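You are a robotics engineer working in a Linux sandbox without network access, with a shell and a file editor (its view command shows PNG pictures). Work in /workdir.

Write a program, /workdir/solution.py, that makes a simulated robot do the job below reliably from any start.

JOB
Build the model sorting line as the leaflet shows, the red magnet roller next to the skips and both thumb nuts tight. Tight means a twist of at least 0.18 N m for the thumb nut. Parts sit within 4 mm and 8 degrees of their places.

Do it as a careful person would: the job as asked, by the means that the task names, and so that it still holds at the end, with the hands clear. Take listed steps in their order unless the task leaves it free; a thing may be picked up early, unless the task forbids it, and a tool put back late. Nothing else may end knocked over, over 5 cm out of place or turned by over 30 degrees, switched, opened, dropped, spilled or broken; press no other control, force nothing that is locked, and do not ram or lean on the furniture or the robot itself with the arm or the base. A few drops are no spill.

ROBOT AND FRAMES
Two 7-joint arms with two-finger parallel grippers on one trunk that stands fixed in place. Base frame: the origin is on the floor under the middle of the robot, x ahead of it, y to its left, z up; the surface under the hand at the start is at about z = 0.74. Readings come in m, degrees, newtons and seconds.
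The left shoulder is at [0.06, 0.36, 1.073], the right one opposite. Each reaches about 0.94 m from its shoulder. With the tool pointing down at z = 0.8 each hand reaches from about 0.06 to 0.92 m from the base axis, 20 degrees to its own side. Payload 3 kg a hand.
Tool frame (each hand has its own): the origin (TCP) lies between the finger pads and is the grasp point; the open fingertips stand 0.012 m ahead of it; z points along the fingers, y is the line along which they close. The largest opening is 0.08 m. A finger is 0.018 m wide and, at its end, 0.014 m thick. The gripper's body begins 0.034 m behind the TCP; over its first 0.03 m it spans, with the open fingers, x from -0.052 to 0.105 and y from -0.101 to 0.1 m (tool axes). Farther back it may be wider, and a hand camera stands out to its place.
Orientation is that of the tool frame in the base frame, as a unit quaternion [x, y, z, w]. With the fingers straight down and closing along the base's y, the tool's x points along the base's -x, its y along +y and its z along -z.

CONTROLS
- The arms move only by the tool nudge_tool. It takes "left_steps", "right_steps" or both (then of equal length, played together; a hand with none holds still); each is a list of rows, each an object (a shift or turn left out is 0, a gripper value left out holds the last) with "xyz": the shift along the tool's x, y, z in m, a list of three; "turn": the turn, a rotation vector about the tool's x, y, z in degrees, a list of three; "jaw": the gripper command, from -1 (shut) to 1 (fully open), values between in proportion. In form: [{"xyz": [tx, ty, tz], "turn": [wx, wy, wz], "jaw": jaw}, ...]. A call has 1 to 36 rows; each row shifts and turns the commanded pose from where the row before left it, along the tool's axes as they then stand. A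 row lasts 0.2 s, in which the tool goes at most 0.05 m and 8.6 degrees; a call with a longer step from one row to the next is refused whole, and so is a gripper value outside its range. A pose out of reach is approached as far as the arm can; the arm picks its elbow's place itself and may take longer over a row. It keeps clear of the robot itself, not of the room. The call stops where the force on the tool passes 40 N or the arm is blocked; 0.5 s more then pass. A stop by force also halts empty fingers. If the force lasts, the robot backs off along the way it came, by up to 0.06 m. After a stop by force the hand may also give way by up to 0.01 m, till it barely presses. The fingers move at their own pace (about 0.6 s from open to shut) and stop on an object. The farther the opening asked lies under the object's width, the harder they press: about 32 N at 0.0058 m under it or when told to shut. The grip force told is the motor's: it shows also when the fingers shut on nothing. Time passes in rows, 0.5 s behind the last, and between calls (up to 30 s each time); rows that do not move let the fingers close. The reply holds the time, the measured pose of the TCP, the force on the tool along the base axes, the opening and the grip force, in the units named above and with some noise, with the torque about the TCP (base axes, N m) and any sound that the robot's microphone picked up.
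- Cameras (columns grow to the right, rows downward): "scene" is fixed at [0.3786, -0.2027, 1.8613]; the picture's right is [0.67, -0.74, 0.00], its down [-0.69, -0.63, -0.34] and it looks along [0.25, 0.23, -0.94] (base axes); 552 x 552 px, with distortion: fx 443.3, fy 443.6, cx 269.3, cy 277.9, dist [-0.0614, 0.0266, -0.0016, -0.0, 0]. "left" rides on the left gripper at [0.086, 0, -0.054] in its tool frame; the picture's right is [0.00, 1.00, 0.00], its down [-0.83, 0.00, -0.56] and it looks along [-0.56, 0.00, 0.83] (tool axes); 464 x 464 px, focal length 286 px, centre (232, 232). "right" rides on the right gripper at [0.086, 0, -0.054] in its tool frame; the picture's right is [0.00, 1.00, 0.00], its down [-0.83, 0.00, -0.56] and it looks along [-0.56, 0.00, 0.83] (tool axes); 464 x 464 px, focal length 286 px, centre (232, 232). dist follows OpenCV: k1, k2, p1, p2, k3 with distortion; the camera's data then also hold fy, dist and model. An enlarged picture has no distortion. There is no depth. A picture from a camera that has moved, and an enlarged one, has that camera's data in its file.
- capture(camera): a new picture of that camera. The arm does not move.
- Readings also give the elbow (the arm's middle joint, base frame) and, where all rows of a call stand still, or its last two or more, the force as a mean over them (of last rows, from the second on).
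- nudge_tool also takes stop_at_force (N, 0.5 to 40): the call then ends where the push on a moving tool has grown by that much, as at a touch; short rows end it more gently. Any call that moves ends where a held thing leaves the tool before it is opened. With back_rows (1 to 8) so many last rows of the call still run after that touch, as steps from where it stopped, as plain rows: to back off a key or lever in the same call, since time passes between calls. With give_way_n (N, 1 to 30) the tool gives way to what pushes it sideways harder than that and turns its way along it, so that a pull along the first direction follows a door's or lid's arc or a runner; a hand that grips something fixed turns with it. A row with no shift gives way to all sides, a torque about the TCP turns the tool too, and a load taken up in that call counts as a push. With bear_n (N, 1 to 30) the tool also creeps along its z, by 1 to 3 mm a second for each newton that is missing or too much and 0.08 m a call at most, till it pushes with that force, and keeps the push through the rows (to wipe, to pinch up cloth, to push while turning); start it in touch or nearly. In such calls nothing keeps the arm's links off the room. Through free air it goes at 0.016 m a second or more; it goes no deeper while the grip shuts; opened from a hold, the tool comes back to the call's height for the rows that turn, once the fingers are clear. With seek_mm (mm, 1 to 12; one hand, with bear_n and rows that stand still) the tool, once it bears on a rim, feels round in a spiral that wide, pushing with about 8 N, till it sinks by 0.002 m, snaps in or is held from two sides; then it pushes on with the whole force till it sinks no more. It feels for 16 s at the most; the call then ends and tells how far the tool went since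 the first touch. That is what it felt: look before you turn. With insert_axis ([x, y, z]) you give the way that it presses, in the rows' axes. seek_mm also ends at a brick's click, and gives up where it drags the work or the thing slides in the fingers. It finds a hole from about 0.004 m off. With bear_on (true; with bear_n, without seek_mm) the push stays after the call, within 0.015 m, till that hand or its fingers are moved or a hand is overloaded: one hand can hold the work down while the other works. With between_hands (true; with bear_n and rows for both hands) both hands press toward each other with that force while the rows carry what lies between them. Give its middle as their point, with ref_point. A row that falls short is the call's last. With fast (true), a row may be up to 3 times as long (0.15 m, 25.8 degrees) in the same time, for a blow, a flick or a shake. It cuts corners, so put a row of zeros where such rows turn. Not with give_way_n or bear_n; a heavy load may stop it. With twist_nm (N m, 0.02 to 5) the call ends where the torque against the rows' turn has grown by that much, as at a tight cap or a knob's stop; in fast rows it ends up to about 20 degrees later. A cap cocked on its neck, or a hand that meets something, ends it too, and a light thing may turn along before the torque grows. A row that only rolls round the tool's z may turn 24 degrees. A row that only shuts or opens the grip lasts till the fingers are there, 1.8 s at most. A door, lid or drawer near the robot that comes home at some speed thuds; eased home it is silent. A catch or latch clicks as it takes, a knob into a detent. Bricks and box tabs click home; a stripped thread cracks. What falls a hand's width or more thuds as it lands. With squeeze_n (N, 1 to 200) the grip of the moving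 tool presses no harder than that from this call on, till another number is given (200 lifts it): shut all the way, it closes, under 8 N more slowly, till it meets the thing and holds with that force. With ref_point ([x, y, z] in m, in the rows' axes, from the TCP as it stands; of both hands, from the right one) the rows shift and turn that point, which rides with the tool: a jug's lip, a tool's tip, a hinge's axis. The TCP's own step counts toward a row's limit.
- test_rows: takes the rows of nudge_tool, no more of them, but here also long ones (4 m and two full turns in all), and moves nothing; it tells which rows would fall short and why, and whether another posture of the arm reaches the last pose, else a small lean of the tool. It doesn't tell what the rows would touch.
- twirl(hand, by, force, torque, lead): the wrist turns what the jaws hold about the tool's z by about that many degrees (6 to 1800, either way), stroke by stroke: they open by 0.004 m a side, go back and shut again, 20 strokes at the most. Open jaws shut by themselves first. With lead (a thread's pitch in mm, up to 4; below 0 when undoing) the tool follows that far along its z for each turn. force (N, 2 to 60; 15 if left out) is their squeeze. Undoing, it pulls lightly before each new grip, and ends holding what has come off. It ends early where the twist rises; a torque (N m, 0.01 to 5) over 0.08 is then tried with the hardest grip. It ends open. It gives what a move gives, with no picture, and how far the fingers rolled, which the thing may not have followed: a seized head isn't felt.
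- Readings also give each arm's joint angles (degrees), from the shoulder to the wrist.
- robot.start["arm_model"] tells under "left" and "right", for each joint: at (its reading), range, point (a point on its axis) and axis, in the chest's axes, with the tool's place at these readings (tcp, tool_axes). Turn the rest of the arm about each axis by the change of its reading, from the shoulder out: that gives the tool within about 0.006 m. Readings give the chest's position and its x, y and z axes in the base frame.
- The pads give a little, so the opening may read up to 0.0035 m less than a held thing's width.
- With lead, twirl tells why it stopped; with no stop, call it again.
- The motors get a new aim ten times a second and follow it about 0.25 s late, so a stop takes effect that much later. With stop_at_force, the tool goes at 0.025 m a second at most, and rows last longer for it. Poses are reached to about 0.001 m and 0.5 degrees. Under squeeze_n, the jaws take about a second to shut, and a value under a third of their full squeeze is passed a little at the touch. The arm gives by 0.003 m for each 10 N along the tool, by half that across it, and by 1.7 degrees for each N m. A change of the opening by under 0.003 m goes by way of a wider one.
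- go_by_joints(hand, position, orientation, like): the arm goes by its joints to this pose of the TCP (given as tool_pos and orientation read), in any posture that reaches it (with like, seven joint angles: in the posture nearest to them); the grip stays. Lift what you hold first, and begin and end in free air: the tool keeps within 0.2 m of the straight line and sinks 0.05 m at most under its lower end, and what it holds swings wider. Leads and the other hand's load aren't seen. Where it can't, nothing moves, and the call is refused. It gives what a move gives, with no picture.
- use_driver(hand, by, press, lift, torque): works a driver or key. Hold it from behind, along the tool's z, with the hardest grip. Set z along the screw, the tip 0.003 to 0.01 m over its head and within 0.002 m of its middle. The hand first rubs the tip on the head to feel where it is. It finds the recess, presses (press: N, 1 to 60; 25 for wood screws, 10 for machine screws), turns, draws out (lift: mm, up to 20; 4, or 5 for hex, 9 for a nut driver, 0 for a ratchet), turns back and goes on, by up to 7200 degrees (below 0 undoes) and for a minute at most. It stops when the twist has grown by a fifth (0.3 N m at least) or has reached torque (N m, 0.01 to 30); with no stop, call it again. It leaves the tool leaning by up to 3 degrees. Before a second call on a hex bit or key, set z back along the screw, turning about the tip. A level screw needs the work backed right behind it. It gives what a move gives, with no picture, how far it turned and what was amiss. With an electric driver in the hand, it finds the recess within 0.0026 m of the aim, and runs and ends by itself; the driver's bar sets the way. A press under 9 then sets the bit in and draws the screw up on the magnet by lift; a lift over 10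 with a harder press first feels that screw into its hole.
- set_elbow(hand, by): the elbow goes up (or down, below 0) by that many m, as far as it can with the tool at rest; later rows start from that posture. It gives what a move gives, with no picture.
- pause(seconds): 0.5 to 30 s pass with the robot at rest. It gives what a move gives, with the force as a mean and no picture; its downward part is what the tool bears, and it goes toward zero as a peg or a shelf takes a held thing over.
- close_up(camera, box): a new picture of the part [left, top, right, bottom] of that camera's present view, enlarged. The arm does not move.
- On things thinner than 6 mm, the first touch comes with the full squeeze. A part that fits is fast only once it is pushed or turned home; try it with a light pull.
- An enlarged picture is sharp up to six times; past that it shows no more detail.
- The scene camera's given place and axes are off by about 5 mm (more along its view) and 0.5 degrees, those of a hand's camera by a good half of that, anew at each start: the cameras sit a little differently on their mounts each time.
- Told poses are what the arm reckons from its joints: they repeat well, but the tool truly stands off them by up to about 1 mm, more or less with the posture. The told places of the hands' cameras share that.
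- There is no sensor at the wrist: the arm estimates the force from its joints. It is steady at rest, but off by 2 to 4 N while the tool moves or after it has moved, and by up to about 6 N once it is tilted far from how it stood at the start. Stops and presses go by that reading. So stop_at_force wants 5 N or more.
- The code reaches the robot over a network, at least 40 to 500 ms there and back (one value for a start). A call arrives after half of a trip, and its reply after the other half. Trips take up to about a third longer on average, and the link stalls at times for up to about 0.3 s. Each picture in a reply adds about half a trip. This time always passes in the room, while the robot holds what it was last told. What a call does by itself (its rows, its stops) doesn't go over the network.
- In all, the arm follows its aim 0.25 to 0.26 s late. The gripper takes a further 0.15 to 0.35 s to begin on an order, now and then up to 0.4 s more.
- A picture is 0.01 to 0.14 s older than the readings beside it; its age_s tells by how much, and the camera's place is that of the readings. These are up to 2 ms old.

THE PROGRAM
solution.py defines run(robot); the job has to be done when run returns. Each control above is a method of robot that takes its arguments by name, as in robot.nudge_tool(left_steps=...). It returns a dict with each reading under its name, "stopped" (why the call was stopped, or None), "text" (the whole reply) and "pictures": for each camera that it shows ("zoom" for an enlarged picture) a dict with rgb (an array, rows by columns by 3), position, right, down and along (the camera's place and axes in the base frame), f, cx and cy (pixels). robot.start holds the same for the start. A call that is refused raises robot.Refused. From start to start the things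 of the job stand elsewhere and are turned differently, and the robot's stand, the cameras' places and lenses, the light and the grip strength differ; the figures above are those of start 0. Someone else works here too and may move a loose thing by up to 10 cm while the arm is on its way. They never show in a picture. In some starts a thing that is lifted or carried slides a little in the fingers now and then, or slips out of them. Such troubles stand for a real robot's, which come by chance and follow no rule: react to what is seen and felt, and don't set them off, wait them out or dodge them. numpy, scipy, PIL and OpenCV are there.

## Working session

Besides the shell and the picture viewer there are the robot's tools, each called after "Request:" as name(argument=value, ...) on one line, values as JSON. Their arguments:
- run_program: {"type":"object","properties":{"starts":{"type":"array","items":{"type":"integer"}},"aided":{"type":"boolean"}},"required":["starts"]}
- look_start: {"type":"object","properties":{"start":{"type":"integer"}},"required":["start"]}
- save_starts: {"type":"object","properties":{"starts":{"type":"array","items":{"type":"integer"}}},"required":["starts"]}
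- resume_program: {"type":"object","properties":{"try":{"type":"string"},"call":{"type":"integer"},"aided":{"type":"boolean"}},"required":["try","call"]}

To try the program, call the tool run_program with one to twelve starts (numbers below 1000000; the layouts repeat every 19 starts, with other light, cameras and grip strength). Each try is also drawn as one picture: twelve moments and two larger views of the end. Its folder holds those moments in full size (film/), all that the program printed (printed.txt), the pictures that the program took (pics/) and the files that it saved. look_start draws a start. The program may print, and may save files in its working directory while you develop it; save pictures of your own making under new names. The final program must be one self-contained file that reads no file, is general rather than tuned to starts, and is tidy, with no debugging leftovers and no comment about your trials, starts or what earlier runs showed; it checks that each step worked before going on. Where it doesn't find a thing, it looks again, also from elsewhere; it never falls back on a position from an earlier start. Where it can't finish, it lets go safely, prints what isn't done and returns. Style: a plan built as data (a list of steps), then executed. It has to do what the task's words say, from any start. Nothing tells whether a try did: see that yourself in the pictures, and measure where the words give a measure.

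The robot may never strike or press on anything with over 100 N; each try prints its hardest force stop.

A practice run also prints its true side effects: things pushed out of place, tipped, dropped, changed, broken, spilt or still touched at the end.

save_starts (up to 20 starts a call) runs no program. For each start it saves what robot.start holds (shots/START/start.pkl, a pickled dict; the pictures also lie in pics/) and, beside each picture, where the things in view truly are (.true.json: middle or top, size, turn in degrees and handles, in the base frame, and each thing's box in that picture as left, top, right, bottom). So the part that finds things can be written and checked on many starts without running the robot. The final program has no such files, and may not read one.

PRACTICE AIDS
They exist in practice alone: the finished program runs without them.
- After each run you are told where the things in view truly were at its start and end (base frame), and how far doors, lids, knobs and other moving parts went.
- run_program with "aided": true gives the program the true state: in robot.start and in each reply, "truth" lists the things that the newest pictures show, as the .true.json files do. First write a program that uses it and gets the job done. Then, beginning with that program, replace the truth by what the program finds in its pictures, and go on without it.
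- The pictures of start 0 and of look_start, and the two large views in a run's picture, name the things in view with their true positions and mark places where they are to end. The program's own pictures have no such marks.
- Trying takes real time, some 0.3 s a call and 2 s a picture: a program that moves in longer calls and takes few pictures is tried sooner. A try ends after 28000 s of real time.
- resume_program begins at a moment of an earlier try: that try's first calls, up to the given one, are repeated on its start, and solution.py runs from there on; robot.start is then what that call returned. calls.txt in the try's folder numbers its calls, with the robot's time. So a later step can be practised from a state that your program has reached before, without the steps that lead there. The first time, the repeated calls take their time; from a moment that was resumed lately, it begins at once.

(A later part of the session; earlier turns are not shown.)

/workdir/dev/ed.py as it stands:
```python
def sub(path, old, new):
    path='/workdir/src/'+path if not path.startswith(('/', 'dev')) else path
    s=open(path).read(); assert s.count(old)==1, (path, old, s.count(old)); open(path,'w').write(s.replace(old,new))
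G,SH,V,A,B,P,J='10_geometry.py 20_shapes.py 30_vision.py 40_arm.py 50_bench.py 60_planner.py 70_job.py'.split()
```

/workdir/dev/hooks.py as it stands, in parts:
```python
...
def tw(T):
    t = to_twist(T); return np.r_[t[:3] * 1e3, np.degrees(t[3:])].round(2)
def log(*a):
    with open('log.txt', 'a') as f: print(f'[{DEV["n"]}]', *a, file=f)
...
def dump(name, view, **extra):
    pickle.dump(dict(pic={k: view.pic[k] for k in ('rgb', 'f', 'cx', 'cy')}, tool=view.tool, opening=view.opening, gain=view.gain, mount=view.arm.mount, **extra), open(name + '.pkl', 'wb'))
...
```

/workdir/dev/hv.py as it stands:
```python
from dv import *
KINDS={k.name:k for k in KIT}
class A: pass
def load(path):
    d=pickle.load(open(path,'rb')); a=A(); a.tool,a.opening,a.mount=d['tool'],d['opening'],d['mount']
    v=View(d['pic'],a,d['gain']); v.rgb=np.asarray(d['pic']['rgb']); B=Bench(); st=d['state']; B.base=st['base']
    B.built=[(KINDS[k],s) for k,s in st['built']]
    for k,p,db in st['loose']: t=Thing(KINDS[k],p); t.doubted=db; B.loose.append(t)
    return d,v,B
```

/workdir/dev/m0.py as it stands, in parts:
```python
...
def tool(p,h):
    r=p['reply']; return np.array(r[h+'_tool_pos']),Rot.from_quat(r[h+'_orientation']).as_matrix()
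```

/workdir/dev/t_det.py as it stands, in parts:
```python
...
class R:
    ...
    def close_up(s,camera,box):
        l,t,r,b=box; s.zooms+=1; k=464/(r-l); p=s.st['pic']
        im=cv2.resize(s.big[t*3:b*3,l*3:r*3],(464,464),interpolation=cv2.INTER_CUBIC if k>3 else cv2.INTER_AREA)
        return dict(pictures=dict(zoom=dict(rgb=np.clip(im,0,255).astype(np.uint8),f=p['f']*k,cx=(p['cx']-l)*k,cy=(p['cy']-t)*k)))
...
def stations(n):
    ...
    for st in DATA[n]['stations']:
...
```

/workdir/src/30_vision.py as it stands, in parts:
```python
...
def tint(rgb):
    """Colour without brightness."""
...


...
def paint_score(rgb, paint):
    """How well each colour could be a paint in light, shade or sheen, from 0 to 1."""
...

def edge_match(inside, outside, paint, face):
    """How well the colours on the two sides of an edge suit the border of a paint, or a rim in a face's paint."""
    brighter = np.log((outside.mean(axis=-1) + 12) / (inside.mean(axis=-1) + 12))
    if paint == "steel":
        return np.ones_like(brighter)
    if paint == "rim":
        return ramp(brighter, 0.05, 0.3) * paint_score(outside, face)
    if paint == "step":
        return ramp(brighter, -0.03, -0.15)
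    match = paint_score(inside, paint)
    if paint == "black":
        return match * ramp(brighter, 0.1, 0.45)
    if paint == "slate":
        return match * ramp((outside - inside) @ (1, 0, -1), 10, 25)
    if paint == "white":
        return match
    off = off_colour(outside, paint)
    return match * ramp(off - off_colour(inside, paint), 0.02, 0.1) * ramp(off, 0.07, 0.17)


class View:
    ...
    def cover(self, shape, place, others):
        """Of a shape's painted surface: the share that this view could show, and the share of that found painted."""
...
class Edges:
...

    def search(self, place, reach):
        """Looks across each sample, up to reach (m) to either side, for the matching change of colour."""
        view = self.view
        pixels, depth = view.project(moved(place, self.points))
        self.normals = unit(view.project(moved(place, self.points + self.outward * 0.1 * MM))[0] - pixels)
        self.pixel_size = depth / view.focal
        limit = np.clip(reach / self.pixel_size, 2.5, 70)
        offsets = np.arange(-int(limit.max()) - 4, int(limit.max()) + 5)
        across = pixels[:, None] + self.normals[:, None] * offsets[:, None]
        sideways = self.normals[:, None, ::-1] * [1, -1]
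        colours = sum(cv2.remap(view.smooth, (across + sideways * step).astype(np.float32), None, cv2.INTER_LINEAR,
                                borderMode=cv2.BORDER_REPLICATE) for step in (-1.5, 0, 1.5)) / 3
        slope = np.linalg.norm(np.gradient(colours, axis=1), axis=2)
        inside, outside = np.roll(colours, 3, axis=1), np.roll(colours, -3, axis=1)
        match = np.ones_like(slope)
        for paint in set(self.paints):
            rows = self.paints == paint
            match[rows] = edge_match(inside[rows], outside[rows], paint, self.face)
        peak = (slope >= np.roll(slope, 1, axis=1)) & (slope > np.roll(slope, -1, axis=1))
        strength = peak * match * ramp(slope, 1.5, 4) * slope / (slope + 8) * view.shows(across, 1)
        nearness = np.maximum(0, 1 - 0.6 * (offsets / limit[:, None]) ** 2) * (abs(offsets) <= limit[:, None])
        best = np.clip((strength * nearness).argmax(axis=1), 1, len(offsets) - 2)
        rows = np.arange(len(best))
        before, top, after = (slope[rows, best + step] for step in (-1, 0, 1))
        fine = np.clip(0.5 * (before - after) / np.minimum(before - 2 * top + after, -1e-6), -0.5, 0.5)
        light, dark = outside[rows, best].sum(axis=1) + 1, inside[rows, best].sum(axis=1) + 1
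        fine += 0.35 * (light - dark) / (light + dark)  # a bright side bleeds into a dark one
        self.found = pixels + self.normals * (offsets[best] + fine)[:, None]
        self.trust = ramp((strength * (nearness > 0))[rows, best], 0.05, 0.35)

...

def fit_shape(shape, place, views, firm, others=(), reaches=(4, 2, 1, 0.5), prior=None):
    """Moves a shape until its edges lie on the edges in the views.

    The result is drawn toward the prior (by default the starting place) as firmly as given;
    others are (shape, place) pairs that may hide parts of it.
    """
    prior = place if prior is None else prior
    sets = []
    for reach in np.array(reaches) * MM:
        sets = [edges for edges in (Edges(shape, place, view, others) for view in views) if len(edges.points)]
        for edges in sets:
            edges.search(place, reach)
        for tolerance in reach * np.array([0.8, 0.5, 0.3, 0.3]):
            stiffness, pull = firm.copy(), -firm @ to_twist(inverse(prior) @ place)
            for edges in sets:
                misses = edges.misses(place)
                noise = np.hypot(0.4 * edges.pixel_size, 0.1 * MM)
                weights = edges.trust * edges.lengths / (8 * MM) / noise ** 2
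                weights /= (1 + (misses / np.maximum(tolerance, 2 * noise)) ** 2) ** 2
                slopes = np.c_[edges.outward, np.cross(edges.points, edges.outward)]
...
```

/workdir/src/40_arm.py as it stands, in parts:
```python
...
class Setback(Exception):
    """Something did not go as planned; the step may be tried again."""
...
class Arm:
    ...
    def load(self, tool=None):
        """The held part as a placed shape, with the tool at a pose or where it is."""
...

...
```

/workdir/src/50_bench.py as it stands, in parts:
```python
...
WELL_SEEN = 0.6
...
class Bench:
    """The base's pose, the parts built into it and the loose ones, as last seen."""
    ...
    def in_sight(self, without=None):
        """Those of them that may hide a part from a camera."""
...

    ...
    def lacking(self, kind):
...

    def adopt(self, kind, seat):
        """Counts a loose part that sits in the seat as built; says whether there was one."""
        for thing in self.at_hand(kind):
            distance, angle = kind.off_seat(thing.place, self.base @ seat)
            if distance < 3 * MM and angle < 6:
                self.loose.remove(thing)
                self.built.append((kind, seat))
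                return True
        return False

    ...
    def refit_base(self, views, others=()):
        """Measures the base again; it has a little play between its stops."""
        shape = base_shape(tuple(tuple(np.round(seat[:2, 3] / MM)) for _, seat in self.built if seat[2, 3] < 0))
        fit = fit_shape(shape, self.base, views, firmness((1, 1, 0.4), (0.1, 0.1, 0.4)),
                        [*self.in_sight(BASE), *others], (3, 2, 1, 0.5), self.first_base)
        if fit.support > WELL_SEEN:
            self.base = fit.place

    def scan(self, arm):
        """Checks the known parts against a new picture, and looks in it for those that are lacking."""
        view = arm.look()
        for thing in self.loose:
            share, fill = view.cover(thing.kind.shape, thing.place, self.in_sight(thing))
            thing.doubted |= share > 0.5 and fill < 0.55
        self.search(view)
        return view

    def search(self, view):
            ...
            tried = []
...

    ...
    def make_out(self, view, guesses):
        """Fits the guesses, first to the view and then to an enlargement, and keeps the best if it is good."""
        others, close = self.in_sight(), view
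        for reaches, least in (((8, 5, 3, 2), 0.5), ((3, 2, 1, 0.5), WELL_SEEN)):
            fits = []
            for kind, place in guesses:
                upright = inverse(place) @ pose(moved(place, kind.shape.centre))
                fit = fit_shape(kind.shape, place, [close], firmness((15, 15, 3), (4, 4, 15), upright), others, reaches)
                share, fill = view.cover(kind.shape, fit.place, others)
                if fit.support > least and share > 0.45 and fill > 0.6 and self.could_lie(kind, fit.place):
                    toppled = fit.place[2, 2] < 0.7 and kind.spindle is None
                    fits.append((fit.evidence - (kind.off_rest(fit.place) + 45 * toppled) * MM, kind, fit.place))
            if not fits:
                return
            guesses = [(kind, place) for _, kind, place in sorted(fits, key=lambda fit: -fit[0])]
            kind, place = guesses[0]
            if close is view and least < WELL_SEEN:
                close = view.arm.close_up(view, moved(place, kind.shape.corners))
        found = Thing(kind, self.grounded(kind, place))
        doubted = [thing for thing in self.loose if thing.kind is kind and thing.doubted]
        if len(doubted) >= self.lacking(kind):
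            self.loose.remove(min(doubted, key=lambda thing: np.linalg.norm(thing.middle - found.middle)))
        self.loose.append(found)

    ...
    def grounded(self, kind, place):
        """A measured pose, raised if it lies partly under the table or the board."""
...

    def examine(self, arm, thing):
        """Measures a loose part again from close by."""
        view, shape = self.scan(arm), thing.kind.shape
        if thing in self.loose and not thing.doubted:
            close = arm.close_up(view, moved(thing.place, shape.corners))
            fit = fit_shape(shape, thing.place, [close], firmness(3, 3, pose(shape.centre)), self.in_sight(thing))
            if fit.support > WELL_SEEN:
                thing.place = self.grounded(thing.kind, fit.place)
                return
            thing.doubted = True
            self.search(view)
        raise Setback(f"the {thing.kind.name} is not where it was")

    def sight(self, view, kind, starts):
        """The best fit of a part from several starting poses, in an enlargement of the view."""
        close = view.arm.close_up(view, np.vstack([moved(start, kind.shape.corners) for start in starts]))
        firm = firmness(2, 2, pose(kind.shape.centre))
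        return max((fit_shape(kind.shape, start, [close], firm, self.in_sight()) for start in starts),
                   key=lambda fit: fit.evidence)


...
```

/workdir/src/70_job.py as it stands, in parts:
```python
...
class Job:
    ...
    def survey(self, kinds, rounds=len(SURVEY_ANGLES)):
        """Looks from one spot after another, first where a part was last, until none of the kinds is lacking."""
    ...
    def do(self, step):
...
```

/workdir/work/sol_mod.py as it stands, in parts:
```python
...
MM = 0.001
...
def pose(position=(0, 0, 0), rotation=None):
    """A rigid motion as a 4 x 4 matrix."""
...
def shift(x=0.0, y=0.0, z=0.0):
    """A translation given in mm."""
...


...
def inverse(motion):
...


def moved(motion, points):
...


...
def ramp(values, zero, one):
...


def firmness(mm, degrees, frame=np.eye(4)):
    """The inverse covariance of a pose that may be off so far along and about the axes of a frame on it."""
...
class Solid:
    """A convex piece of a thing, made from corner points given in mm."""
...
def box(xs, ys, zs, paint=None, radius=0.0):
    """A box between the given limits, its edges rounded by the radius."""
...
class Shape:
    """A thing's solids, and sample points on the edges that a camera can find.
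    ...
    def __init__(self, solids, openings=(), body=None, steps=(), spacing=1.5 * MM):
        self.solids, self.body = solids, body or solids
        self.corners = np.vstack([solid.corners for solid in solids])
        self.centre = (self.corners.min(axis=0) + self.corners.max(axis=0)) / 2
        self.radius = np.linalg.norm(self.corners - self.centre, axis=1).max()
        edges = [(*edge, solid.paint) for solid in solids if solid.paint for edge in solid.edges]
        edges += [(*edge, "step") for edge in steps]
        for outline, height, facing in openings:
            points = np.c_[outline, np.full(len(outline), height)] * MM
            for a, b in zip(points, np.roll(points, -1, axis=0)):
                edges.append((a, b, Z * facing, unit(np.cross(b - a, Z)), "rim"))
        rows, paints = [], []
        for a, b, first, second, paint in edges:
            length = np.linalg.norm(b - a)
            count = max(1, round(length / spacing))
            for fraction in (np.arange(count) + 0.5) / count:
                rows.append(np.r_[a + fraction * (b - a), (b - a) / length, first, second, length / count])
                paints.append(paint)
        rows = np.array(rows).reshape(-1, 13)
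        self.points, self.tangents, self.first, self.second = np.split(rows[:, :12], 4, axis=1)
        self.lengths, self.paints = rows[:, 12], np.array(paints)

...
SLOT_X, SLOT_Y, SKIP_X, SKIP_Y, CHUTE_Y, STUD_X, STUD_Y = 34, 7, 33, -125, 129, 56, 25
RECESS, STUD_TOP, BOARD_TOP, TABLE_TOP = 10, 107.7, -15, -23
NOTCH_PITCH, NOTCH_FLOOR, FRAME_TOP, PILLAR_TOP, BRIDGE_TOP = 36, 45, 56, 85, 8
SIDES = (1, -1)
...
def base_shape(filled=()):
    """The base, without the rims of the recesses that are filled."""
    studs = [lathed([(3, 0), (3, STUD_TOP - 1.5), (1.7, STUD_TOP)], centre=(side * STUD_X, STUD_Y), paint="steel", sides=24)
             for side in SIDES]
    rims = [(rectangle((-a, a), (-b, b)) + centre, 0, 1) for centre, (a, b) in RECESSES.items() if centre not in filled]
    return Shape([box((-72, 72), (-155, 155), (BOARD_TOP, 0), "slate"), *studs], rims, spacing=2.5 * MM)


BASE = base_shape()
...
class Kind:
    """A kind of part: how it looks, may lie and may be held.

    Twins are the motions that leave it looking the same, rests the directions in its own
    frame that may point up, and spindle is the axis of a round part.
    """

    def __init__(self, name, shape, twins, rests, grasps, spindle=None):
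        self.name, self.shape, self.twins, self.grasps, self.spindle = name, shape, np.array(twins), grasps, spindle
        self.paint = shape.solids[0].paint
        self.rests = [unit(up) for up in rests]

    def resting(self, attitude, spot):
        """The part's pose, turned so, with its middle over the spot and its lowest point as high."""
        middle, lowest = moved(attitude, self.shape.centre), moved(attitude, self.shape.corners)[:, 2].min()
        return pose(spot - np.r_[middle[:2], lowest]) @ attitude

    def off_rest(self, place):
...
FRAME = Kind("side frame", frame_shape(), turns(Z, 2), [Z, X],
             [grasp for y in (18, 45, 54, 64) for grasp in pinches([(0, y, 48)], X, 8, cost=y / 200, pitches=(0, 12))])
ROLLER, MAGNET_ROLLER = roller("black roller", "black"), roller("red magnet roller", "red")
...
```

View /workdir/work/a.png

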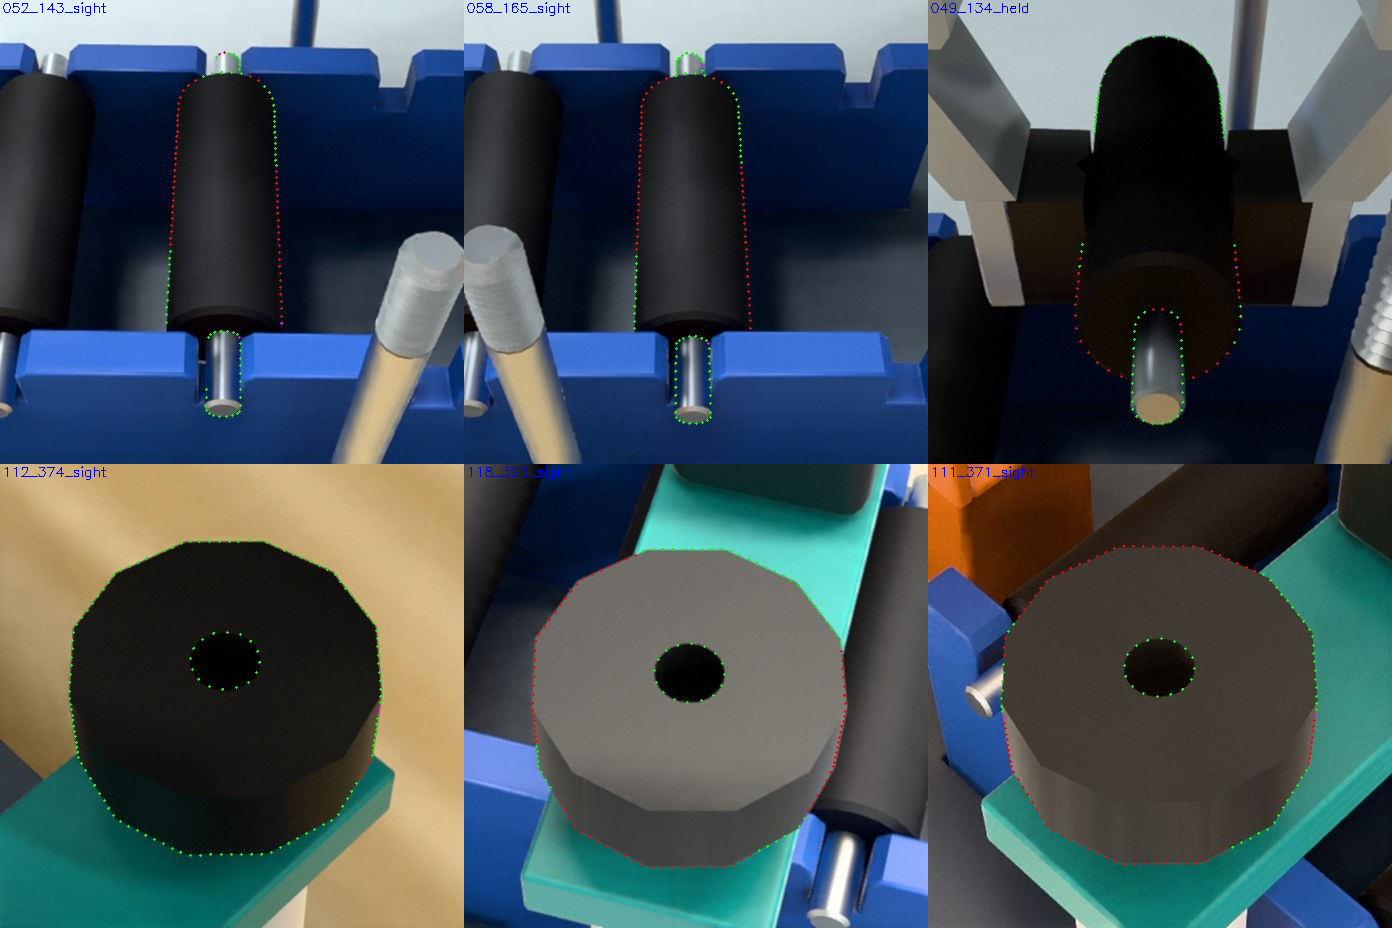

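```bash
cd /workdir && for d in runs/022_start*; do echo "== $d: $(grep -c TAKE $d/log.txt) takes"; grep SETBACK $d/log.txt | cut -c1-90 | awk '{n=$1; $1=""; $2=""; if($0==p){c++} else {if(p) printf "%s%s x%d; ", f,p,c; p=$0; c=1; f=n}} END{printf "%s%s x%d\n", f,p,c}'; done; sed -n '/\[281\] TAKE/,/\[330\]/p' runs/022_start38/log.txt | cut -c1-170; python3 -c "
import pickle; print(sorted(pickle.load(open('/workdir/work/survey.pkl','rb'))))"
```

```text
== runs/022_start38: 15 takes
[302]  the pillar does not go in x2; [396]  the thumb nut is not seen on the near stud x1; [542]  the right arm does not reach its pose x7; [1433]  gave up x1
== runs/022_start39: 8 takes
[212]  no green skip can be taken x8; [233]  gave up x1
== runs/022_start40: 10 takes
[45]  the side frame slipped out of the fingers x1; [224]  the green skip is not where it was x1; [249]  no feed chute can be taken x8; [270]  gave up x1
== runs/022_start41: 2 takes
[75]  the side frame does not go in x6; [119]  the side frame sits wrong in the fingers x2; [119]  gave up x1
== runs/022_start42: 6 takes
[160]  the black roller sits wrong in the fingers x8; [160]  gave up x1
== runs/022_start43: 7 takes
[166]  the black roller is not seen in notch 4 from the skips x1; [322]  the right arm does not reach its pose x1; [481]  the left arm does not reach its pose x6; [531]  gave up x1
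== runs/022_start44: 6 takes
[144]  the black roller is not seen in notch 3 from the skips x1; [154]  the black roller sits wrong in the fingers x7; [154]  gave up x1
== runs/022_start45: 15 takes
[371]  the thumb nut is not seen on the near stud x1; [518]  the right arm does not reach its pose x7; [1396]  gave up x1
== runs/022_start46: 7 takes
[195]  no yellow skip can be taken x8; [216]  gave up x1
== runs/022_start47: 1 takes
[47]  the side frame slipped out of the fingers x1; [47]  there is no free way x7; [47]  gave up x1
== runs/022_start48: 6 takes
[155]  the black roller sits wrong in the fingers x8; [155]  gave up x1
== runs/022_start49: 9 takes
[68]  the side frame is not where it was x8; [103]  gave up x1
[281] TAKE right pillar [ 164.6  -351.98   27.15] grasp [ 0.  0. 81.] x [0. 1. 0.] z [ 0.  0. -1.] cpu 63 real 681 sim 416.4
[284] examine pillar change [ 0.1  -0.19  0.38  0.12  0.12  0.17] support 0.99
[287]   glide off [0.26 0.22 0.35] [-0.29 -0.09  0.05] dF [-0.7 -2.1 -0.3] 
[291] held pillar change(tool) [-0.13 -0.12  1.45  0.04  0.27 -0.13] support 0.98 opening 0.0186
[294] held pillar change(tool) [-0.12  0.06  0.1  -0.01  0.11  0.04] support 0.96 opening 0.0186
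[295] base [ 0.06 -0.97 -0.16  0.05  0.03  0.  ] support 0.86
[297]   move 1 calls off [ 0.29 -0.6  -0.24] [-0.3  -0.45 -0.12]
[298]   glide off [-0.13 -0.01  0.86] [-0.04  0.34  0.36] dF [ 2.6  2.1 -1.3] 
[299]   glide off [-0.39  0.58 87.26] [-0.04  0.34  0.36] dF [-0.9 -1.2  1.9] stopped in row 4 
[300]   press {} [ 0.   0.4 -0.2] [1.2 1.3 7.7] 
[301]   press {'seek_mm': 3} [  0.3  -1.5 -84.9] [1.  1.1 0.8] 
[302] SETBACK the pillar does not go in
[305] held pillar change(tool) [ 0.16  0.02 -0.23  0.21 -0.95  0.03] support 0.95 opening 0.0183
[306] base [ 0.06 -0.92 -0.29  0.09  0.06  0.08] support 0.91
[308]   move 1 calls off [-0.22  0.12 -0.44] [-0.13 -0.25  0.25]
[309]   glide off [0.16 0.04 0.56] [-0.05  0.37 -0.22] dF [ 1.4 -0.5  0.6] 
[310]   glide off [ 0.22  0.49 87.36] [-0.05  0.37 -0.22] dF [0.2 1.9 1.2] stopped in row 4 
[311]   press {} [0.  0.1 0. ] [-0.4  1.5  6.9] 
[312]   press {'seek_mm': 3} [  0.  -1. -84.] [-0.5  3.4  1.1] 
[313] SETBACK the pillar does not go in
[316] held pillar change(tool) [ 0.28 -0.02 -0.21 -0.2  -0.43  0.04] support 0.96 opening 0.0183
[317] base [ 0.2  -0.61 -0.14  0.11  0.05 -0.02] support 0.88
[320]   move 2 calls off [-0.5  -0.33 -0.28] [0.09 0.05 0.3 ]
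[321]   glide off [ 0.26  0.27 -0.18] [ 0.15 -0.17 -0.06] dF [-0.1 -2.   1.5] 
[322]   glide off [ 0.92  0.62 87.42] [ 0.15 -0.17 -0.06] dF [-2.3  0.6  0.5] stopped in row 4 
[323]   press {} [ -0.6  -0.6 -11.3] [-0.1  1.2  0.8] 
[324]   press {'seek_mm': 3} [ -0.2   0.1 -80.4] [1.3 0.4 1.2] 
[325]   glide off [0.22 0.12 1.92] [ 0.15 -0.17 -0.06] dF [-0.8  0.1  1.9] 
[330] sight pillar off [-0.52 -0.26  1.4 ] 0.4 support 0.97
[0, 1, 2, 11, 12, 13, 17, 21, 22, 30, 36]
```

```bash
cd /workdir/dev && cp -r ../src ../work/src_022 && cat > /tmp/e1.py <<'EOF'
import sys; sys.path.insert(0,'/workdir/dev')
from ed import *
# lenient tracking
sub(V, '''def edge_match(inside, outside, paint, face):
    """How well the colours on the two sides of an edge suit the border of a paint, or a rim in a face's paint."""
    brighter = np.log((outside.mean(axis=-1) + 12) / (inside.mean(axis=-1) + 12))
    if paint == "steel":
        return np.ones_like(brighter)
    if paint == "rim":
        return ramp(brighter, 0.05, 0.3) * paint_score(outside, face)
    if paint == "step":
        return ramp(brighter, -0.03, -0.15)
    match = paint_score(inside, paint)
    if paint == "black":
        return match * ramp(brighter, 0.1, 0.45)
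''','''def greyness(rgb):
    """How well each colour could be black paint under a strong sheen."""
    value = rgb.max(axis=-1)
    return ramp(value, 175, 140) * ramp(value - rgb.min(axis=-1), 45, 28)


def edge_match(inside, outside, paint, face, known):
    """How well the colours on the two sides of an edge suit the border of a paint, or a rim in a face's paint.

    A black part that is known to be there may shine, and may lie before something darker than itself.
    """
    brighter = np.log((outside.mean(axis=-1) + 12) / (inside.mean(axis=-1) + 12))
    if paint == "steel":
        return np.ones_like(brighter)
    if paint == "rim":
        return ramp(brighter, 0.05, 0.3) * (greyness(outside) if known and face == "black" else paint_score(outside, face))
    if paint == "step":
        return ramp(brighter, -0.03, -0.15)
    match = paint_score(inside, paint)
    if paint == "black":
        unlike = np.maximum(ramp(abs(brighter), 0.1, 0.4), ramp(np.linalg.norm(tint(outside) - tint(inside), axis=-1), 0.04, 0.1))
        return np.maximum(match * ramp(brighter, 0.1, 0.45), 0.6 * known * greyness(inside) * unlike)
''')
sub(V, "def search(self, place, reach):", "def search(self, place, reach, known=True):")
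sub(V, "paint, self.face)", "paint, self.face, known)")
sub(V, "reaches=(4, 2, 1, 0.5), prior=None):", "reaches=(4, 2, 1, 0.5), prior=None, known=True):")
sub(V, "edges.search(place, reach)", "edges.search(place, reach, known)")
sub(B, '''firmness((15, 15, 3), (4, 4, 15), upright), others, reaches)''', '''firmness((15, 15, 3), (4, 4, 15), upright), others, reaches,
                                known=False)''')
# base with frames
sub(G, "self.solids, self.body = solids, body or solids", "self.solids, self.body, self.steps = solids, body or solids, steps")
sub(SH, '''    """The base, without the rims of the recesses that are filled."""
''', '''    """The base, without the rims of the recesses that are filled, and with the side frames that stand in it."""
''')
sub(SH, '''    return Shape([box((-72, 72), (-155, 155), (BOARD_TOP, 0), "slate"), *studs], rims, spacing=2.5 * MM)
''', '''    seats = [shift(x, y, -RECESS) for x, y in filled if y == SLOT_Y]
    frames = [Solid(moved(seat, solid.corners) / MM, solid.paint) for seat in seats for solid in FRAME.shape.solids]
    steps = [(*moved(seat, step[:2]), *step[2:]) for seat in seats for step in FRAME.shape.steps]
    return Shape([box((-72, 72), (-155, 155), (BOARD_TOP, 0), "slate"), *studs, *frames], rims, steps=steps, spacing=2 * MM)
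''')
EOF
python3 /tmp/e1.py && cat > t_b2.py <<'EOF'
from hv import *
import glob,sys,collections
from multiprocessing import Pool
def one(r):
    out=[]; fs=collections.defaultdict(list)
    for f in sorted(glob.glob(f'/workdir/runs/{r}/dbg/*_base.pkl')): fs[f.split('/')[-1].split('_')[1]].append(f)
    for n,ff in fs.items():
        L=[load(f) for f in ff]; d,v,B=L[0]; views=[l[1] for l in L]; h=d['held']; oth=[(KINDS[h[0]].shape,v.tool@inverse(h[1]))] if h else []
        filled=tuple(tuple(np.round(seat[:2, 3] / MM)) for _, seat in B.built if seat[2, 3] < 0)
        shape=base_shape(filled); fr=[B.base@s for k,s in B.built if k is FRAME]
        others=[o for o in B.in_sight(BASE) if not (o[0] is FRAME.shape and any(np.allclose(o[1],x) for x in fr))]
        fit = fit_shape(shape, d['before'], views, firmness((1, 1, 0.4), (0.1, 0.1, 0.4)),[*others, *oth], (3, 2, 1, 0.5), d['first'])
        out.append(f"{r[4:]} {n} {h and h[0]:18} {'L' if v.tool[1,3]>9 else ''} old {tw(inverse(d['first'])@B.base)[[0,1,2,5]]} new {tw(inverse(d['first'])@fit.place)[[0,1,2,5]]} {fit.support:.2f}")
    return '\n'.join(out)
for t in Pool(2).imap(one,sys.argv[1:]): print(t)
EOF
export OMP_NUM_THREADS=1 OPENBLAS_NUM_THREADS=1; python3 t_b2.py 022_start38 022_start44 022_start45; python3 t_re.py sight 022_start38 022_start45 022_start43 022_start44 | grep "black\|nut"
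```

```text
start38 50 side frame          old [0.02 0.57 0.47 0.06] new [0.02 0.58 0.46 0.07] 0.95
start38 70 side frame          old [ 0.14  0.49 -0.2  -0.  ] new [ 0.21  0.45  0.23 -0.02] 0.86
start38 91 red magnet roller   old [-0.03  0.22  0.09 -0.02] new [ 0.15  0.22  0.1  -0.06] 0.87
start38 113 black roller        old [-0.06 -0.08  0.05  0.04] new [ 0.08 -0.01  0.24 -0.01] 0.80
start38 135 black roller        old [-0.06 -0.08  0.05  0.04] new [ 0.73 -0.95  0.1   0.17] 0.69
start38 157 black roller        old [ 0.14 -0.94 -0.01 -0.04] new [ 0.29 -1.01  0.09  0.02] 0.71
start38 179 black roller        old [-0.01 -0.88 -0.07  0.01] new [ 0.11 -1.07  0.26  0.11] 0.86
start38 202 yellow skip         old [ 0.54 -1.38  0.03 -0.08] new [ 0.57 -1.37  0.06 -0.09] 0.94
start38 225 green skip          old [ 0.25 -1.36 -0.08  0.08] new [ 0.42 -1.48  0.17  0.01] 0.80
start38 248 feed chute          old [ 0.17 -0.29 -0.15  0.05] new [ 0.21 -0.36  0.23  0.07] 0.72
start38 271 pillar              old [ 0.6  -0.89 -0.39 -0.04] new [ 0.72 -0.89 -0.44 -0.02] 0.90
start38 295 pillar              old [ 0.06 -0.97 -0.16  0.  ] new [ 0.55 -1.06 -0.28 -0.23] 0.84
start38 306 pillar              old [ 0.06 -0.92 -0.29  0.08] new [ 0.51 -0.98 -0.36 -0.15] 0.87
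start38 317 pillar              old [ 0.2  -0.61 -0.14 -0.02] new [ 0.64 -0.67 -0.19 -0.25] 0.84
start38 342 camera bridge       old [ 0.79 -0.6  -0.1  -0.11] new [ 0.71 -1.28  0.37  0.02] 0.88
start38 366 thumb nut           old [ 0.31 -1.26 -0.08  0.04] new [ 0.48 -0.96 -0.27  0.04] 0.83
start38 388 thumb nut           old [ 0.41 -0.85 -0.06 -0.06] new [ 0.66 -1.13  0.11 -0.24] 0.86
start44 48 side frame          old [ 0.37  0.85  0.62 -0.47] new [ 0.36  0.85  0.6  -0.46] 0.95
start44 68 side frame          old [ 0.68  0.23  0.06 -0.44] new [ 0.73  0.31  0.19 -0.46] 0.87
start44 89 red magnet roller   old [ 0.2  -0.09  0.45 -0.32] new [ 0.12 -0.09  0.71 -0.29] 0.87
start44 111 black roller        old [ 0.36  1.14 -0.14 -0.25] new [ 0.7   0.85  0.44 -0.41] 0.75
start44 134 black roller        old [ 0.36  1.14 -0.14 -0.25] new [-0.28 -1.51  0.22  0.1 ] 0.78
start45 51 side frame          old [0.46 0.44 0.2  0.22] new [0.46 0.44 0.18 0.22] 0.97
start45 68 side frame          old [ 0.41  0.62 -0.31  0.14] new [0.5  0.67 0.13 0.14] 0.86
start45 90 red magnet roller   old [ 0.05  0.24 -0.34  0.17] new [ 0.09  0.28 -0.11  0.11] 0.86
start45 112 black roller        old [ 0.22 -0.09  0.01  0.15] new [ 0.28 -0.05  0.11  0.1 ] 0.84
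start45 134 black roller        old [ 0.44 -0.89  0.03  0.17] new [ 0.52 -1.03  0.08  0.05] 0.72
start45 156 black roller        old [ 1.75 -1.95 -0.23  0.52] new [ 0.68 -1.56  0.22  0.03] 0.77
start45 178 black roller        old [ 0.28 -0.67 -0.07  0.14] new [ 0.43 -0.9   0.26  0.28] 0.84
start45 201 yellow skip         old [ 0.42 -1.41  0.18 -0.08] new [ 0.48 -1.41  0.24 -0.1 ] 0.92
start45 223 green skip          old [ 0.28 -1.39 -0.22  0.03] new [ 0.6  -1.36 -0.2  -0.02] 0.83
start45 245 feed chute          old [-0.14 -1.45 -0.14  0.1 ] new [-0.06 -1.71  0.15  0.12] 0.93
start45 267 pillar              old [ 0.08 -1.16 -0.07  0.08] new [ 0.06 -1.27  0.02  0.07] 0.89
start45 291 pillar              old [ 0.08 -1.65  0.06  0.12] new [ 0.31 -1.84  0.25 -0.06] 0.86
start45 315 camera bridge       old [ 0.37  0.37  0.07 -0.29] new [ 0.44  0.21  0.24 -0.31] 0.92
start45 341 thumb nut           old [-1.04 -1.09 -0.07  0.02] new [-1.04 -1.2  -0.08  0.02] 0.87
start45 363 thumb nut           old [-1.15 -1.67 -0.31  0.01] new [-1.04 -2.05  0.05 -0.1 ] 0.85
02238/121_sight black roller [-0.015 -0.794  1.242] 1.1 0.91
02238/143_sight black roller [-0.526 -0.662  0.006] 0.4 0.81
02238/165_sight black roller [0.425 0.402 0.16 ] 0.3 0.86
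02238/187_sight black roller [ 0.659 -0.05   0.385] 0.3 0.97
02238/374_sight thumb nut [-0.006  0.681  0.777] 0.4 1.0
02238/396_sight thumb nut [-0.552  0.05   0.18 ] 0.6 0.97
02245/120_sight black roller [-0.059 -0.907  1.035] 1.0 0.98
02245/142_sight black roller [-0.365  0.475  0.213] 0.3 0.98
02245/164_sight black roller [-0.369 -0.322  0.545] 0.7 0.99
02245/186_sight black roller [-0.04  -0.213  0.32 ] 0.4 0.99
02245/349_sight thumb nut [ 0.295 -0.072  0.007] 0.7 1.0
02245/371_sight thumb nut [ 0.34  -0.26   0.417] 0.2 0.99
02243/122_sight black roller [-0.342 -0.627  1.155] 1.0 0.91
02243/144_sight black roller [ 0.484 -0.716  1.036] 0.4 0.88
02243/166_sight black roller [-0.255  0.344  1.626] 0.9 0.84
02244/119_sight black roller [ 0.313 -0.524  1.228] 1.0 0.93
02244/144_sight black roller [-2.23  -1.17   0.748] 0.6 0.99
```

```bash
cd /workdir/dev && cat > /tmp/e2.py <<'EOF'
import sys; sys.path.insert(0,'/workdir/dev')
from ed import *
sub(SH, '''    Twins are the motions that leave it looking the same, rests the directions in its own
    frame that may point up, and spindle is the axis of a round part.
    """

    def __init__(self, name, shape, twins, rests, grasps, spindle=None):
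        self.name, self.shape, self.twins, self.grasps, self.spindle = name, shape, np.array(twins), grasps, spindle
''','''    Twins are the motions that leave it looking the same and aliases those that nearly do. Rests
    are the directions in its own frame that may point up, and spindle is the axis of a round part.
    """

    def __init__(self, name, shape, twins, rests, grasps, spindle=None, aliases=()):
        self.name, self.shape, self.twins, self.grasps = name, shape, np.array(twins), grasps
        self.spindle, self.aliases = spindle, aliases
''')
sub(SH, '''cost=y / 200, pitches=(0, 12))])''', '''cost=y / 200, pitches=(0, 12))],
             aliases=[shift(y=side * NOTCH_PITCH) for side in SIDES])''')
sub(B, "if distance < 3 * MM and angle < 6:", "if distance < 3.7 * MM and angle < 6:")
sub(B, '''        """Measures the base again; it has a little play between its stops."""
        shape = base_shape(tuple(tuple(np.round(seat[:2, 3] / MM)) for _, seat in self.built if seat[2, 3] < 0))
        fit = fit_shape(shape, self.base, views, firmness((1, 1, 0.4), (0.1, 0.1, 0.4)),
                        [*self.in_sight(BASE), *others], (3, 2, 1, 0.5), self.first_base)
        if fit.support > WELL_SEEN:
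            self.base = fit.place
''','''        """Measures the base again; it has a little play between its stops."""
        shape = base_shape(tuple(tuple(np.round(seat[:2, 3] / MM)) for _, seat in self.built if seat[2, 3] < 0))
        others = [*others, *(item for item in self.in_sight(BASE) if item[0] is not FRAME.shape)]
        fit = fit_shape(shape, self.base, views, firmness((1, 1, 0.4), (0.1, 0.1, 0.4)), others, (3, 2, 1, 0.5),
                        self.first_base)
        if fit.support < 0.55:
            self.first_base = None
            raise Setback("the base is not where it was")
        self.base = fit.place
''')
sub(B, '''            share, fill = view.cover(thing.kind.shape, thing.place, self.in_sight(thing))
            thing.doubted |= share > 0.5 and fill < 0.55
''','''            shape, others = thing.kind.shape, self.in_sight(thing)
            share, fill = view.cover(shape, thing.place, others)
            if share > 0.5 and (thing.doubted or fill < 0.55):
                fit = fit_shape(shape, thing.place, [view], firmness(2, 2, pose(shape.centre)), others, (3, 2, 1))
                thing.doubted = fit.support < (0.8 if thing.doubted else WELL_SEEN)
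                thing.place = thing.place if thing.doubted else self.grounded(thing.kind, fit.place)
''')
sub(B, '''            kind, place = guesses[0]
            if close is view''','''            kind, place = guesses[0]
            guesses += [(kind, place @ alias) for alias in kind.aliases]
            if close is view''')
sub(B, '''        doubted = [thing for thing in self.loose if thing.kind is kind and thing.doubted]
        if len(doubted) >= self.lacking(kind):
            self.loose.remove(min(doubted, key=lambda thing: np.linalg.norm(thing.middle - found.middle)))
''','''        doubted = {np.linalg.norm(thing.middle - found.middle): thing for thing in self.loose
                   if thing.kind is kind and thing.doubted}
        if len(doubted) >= self.lacking(kind) or min(doubted, default=np.inf) < kind.shape.radius:
            self.loose.remove(doubted[min(doubted)])
''')
sub(B, '''        view, shape = self.scan(arm), thing.kind.shape
        if thing in self.loose and not thing.doubted:
            close = arm.close_up(view, moved(thing.place, shape.corners))
            fit = fit_shape(shape, thing.place, [close], firmness(3, 3, pose(shape.centre)), self.in_sight(thing))
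            if fit.support > WELL_SEEN:
                thing.place = self.grounded(thing.kind, fit.place)
                return
            thing.doubted = True
            self.search(view)
        raise Setback(f"the {thing.kind.name} is not where it was")

    def sight(self, view, kind, starts):
        """The best fit of a part from several starting poses, in an enlargement of the view."""
        close = view.arm.close_up(view, np.vstack([moved(start, kind.shape.corners) for start in starts]))
        firm = firmness(2, 2, pose(kind.shape.centre))
        return max((fit_shape(kind.shape, start, [close], firm, self.in_sight()) for start in starts),
                   key=lambda fit: fit.evidence)
''','''        view, kind = self.scan(arm), thing.kind
        if thing in self.loose:
            fit = self.sight(view, kind, [thing.place], thing)
            thing.doubted = fit.support < WELL_SEEN
            if not thing.doubted:
                thing.place = self.grounded(kind, fit.place)
                return
            self.search(view)
        raise Setback(f"the {kind.name} is not where it was")

    def sight(self, view, kind, starts, thing=None):
        """The best fit of a part from several starting poses, in an enlargement of the view."""
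        close = view.arm.close_up(view, np.vstack([moved(start, kind.shape.corners) for start in starts]))
        firm, others = firmness(2.5, 2.5, pose(kind.shape.centre)), self.in_sight(thing)
        starts = starts + [starts[0] @ alias for alias in kind.aliases]
        return max((fit_shape(kind.shape, start, [close], firm, others) for start in starts), key=lambda fit: fit.evidence)
''')
EOF
python3 /tmp/e2.py && export OMP_NUM_THREADS=1 OPENBLAS_NUM_THREADS=1 && cat > mkstates.py <<'EOF'
"""collect one surveyed state per layout -> work/states.pkl"""
from hv import *
import glob,os,re
import t_det
path='/workdir/work/states.pkl'; ST=pickle.load(open(path,'rb')) if os.path.exists(path) else {}
for r in sorted(glob.glob('/workdir/runs/02[2-9]_start*')+glob.glob('/workdir/runs/03*_start*')):
    n=int(r.split('start')[1])%19
    fs=sorted(glob.glob(r+'/dbg/*_examine.pkl'))
    if fs and n not in ST:
        st=pickle.load(open(fs[0],'rb'))['state']
        if len(st['loose'])==15: ST[n]=st
for n in t_det.DATA:
    if n%19 not in ST:
        B=Bench(); B.base=t_det.DATA[n]['base']
        for a in t_det.stations(n): B.scan(a)
        if len(B.loose)==15: ST[n%19]=dict(base=B.base,built=[],loose=[(t.kind.name,t.place,False) for t in B.loose])
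pickle.dump(ST,open(path,'wb')); print(sorted(ST))
EOF
time python3 mkstates.py; time python3 t_det.py
```

```text
[0, 1, 2, 3, 4, 5, 6, 7, 8, 9, 10, 11, 12, 13, 17]
0  0 5s z8   1 3s z6 +yelski 1/0 +greski 2/1 +pilpil 1/0 +pilpil 1/0 +thunut 1/11 +thunut 1/0  2 2s z1 +cambri 0/5  3 1s z1 +feechu 1/0  4 0s z0   LACK 
1  0 6s z9   1 5s z8 +yelski 1/0 +greski 2/1 +feechu 1/0 +pilpil 3/0 +cambri 1/1 +thunut 1/0 +thunut 1/0  2 0s z1 +pilpil 2/0  3 0s z0   4 0s z0   LACK 
11  0 6s z7   1 5s z8 +yelski 1/1 +greski 1/1 +feechu 3/1 +pilpil 1/0 +pilpil 1/0 +thunut 1/0 +thunut 1/36  2 1s z1 +cambri 1/3  3 0s z0   4 0s z0   LACK 
12  0 7s z8   1 4s z9 +yelski 2/0 +greski 2/1 +feechu 1/0 +pilpil 1/0 +pilpil 6/2 +cambri 1/89 +thunut 1/0 +thunut 1/0  2 0s z0   3 0s z0   4 0s z0   LACK 
13  0 6s z9   1 5s z8 +yelski 1/1 +greski 1/1 +pilpil 2/0 +pilpil 1/0 +cambri 1/5 +thunut 1/10 +thunut 1/10  2 1s z1 +feechu 2/3  3 0s z0   4 0s z0   LACK 
17  0 5s z8   1 4s z7 +yelski 1/1 +greski 1/1 +pilpil 2/0 +pilpil 2/0 +cambri 2/1 +thunut 91/0 +thunut 1/1  2 1s z0   3 1s z1 +feechu 0/0  4 0s z0   LACK 
2  0 5s z8   1 5s z9 +yelski 1/0 +greski 2/1 +feechu 2/1 +pilpil 2/0 +pilpil 2/0 +cambri 1/4 +thunut 1/2 +thunut 1/0  2 0s z0   3 0s z0   4 0s z0   LACK 
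21  0 5s z8   1 5s z8 +yelski 2/0 +greski 1/1 +feechu 2/0 +pilpil 3/0 +cambri 1/4 +thunut 1/1 +thunut 1/0  2 1s z2 +pilpil 2/0  3 0s z0   4 0s z0   LACK 
22  0 5s z8   1 3s z7 +yelski 1/0 +greski 1/0 +pilpil 1/0 +cambri 1/8 +thunut 1/0 +thunut 1/0  2 1s z2 +feechu 1/0 +pilpil 2/0  3 0s z0   4 0s z0   LACK 
30  0 6s z8   1 4s z8 +yelski 1/1 +greski 1/1 +feechu 4/1 +pilpil 1/0 +pilpil 1/0 +thunut 2/35 +thunut 1/1  2 1s z1 +cambri 2/3  3 0s z0   4 0s z0   LACK 
36  0 4s z8   1 3s z6 +yelski 1/1 +greski 1/1 +cambri 1/1 +thunut 91/0 +thunut 1/1  2 1s z2 +pilpil 4/2 +pilpil 1/0  3 1s z1 +feechu 1/0  4 0s z0   LACK 
real	0m30.719s
user	0m29.914s
sys	0m0.883s

real	1m6.175s
user	2m2.781s
sys	0m1.614s
```

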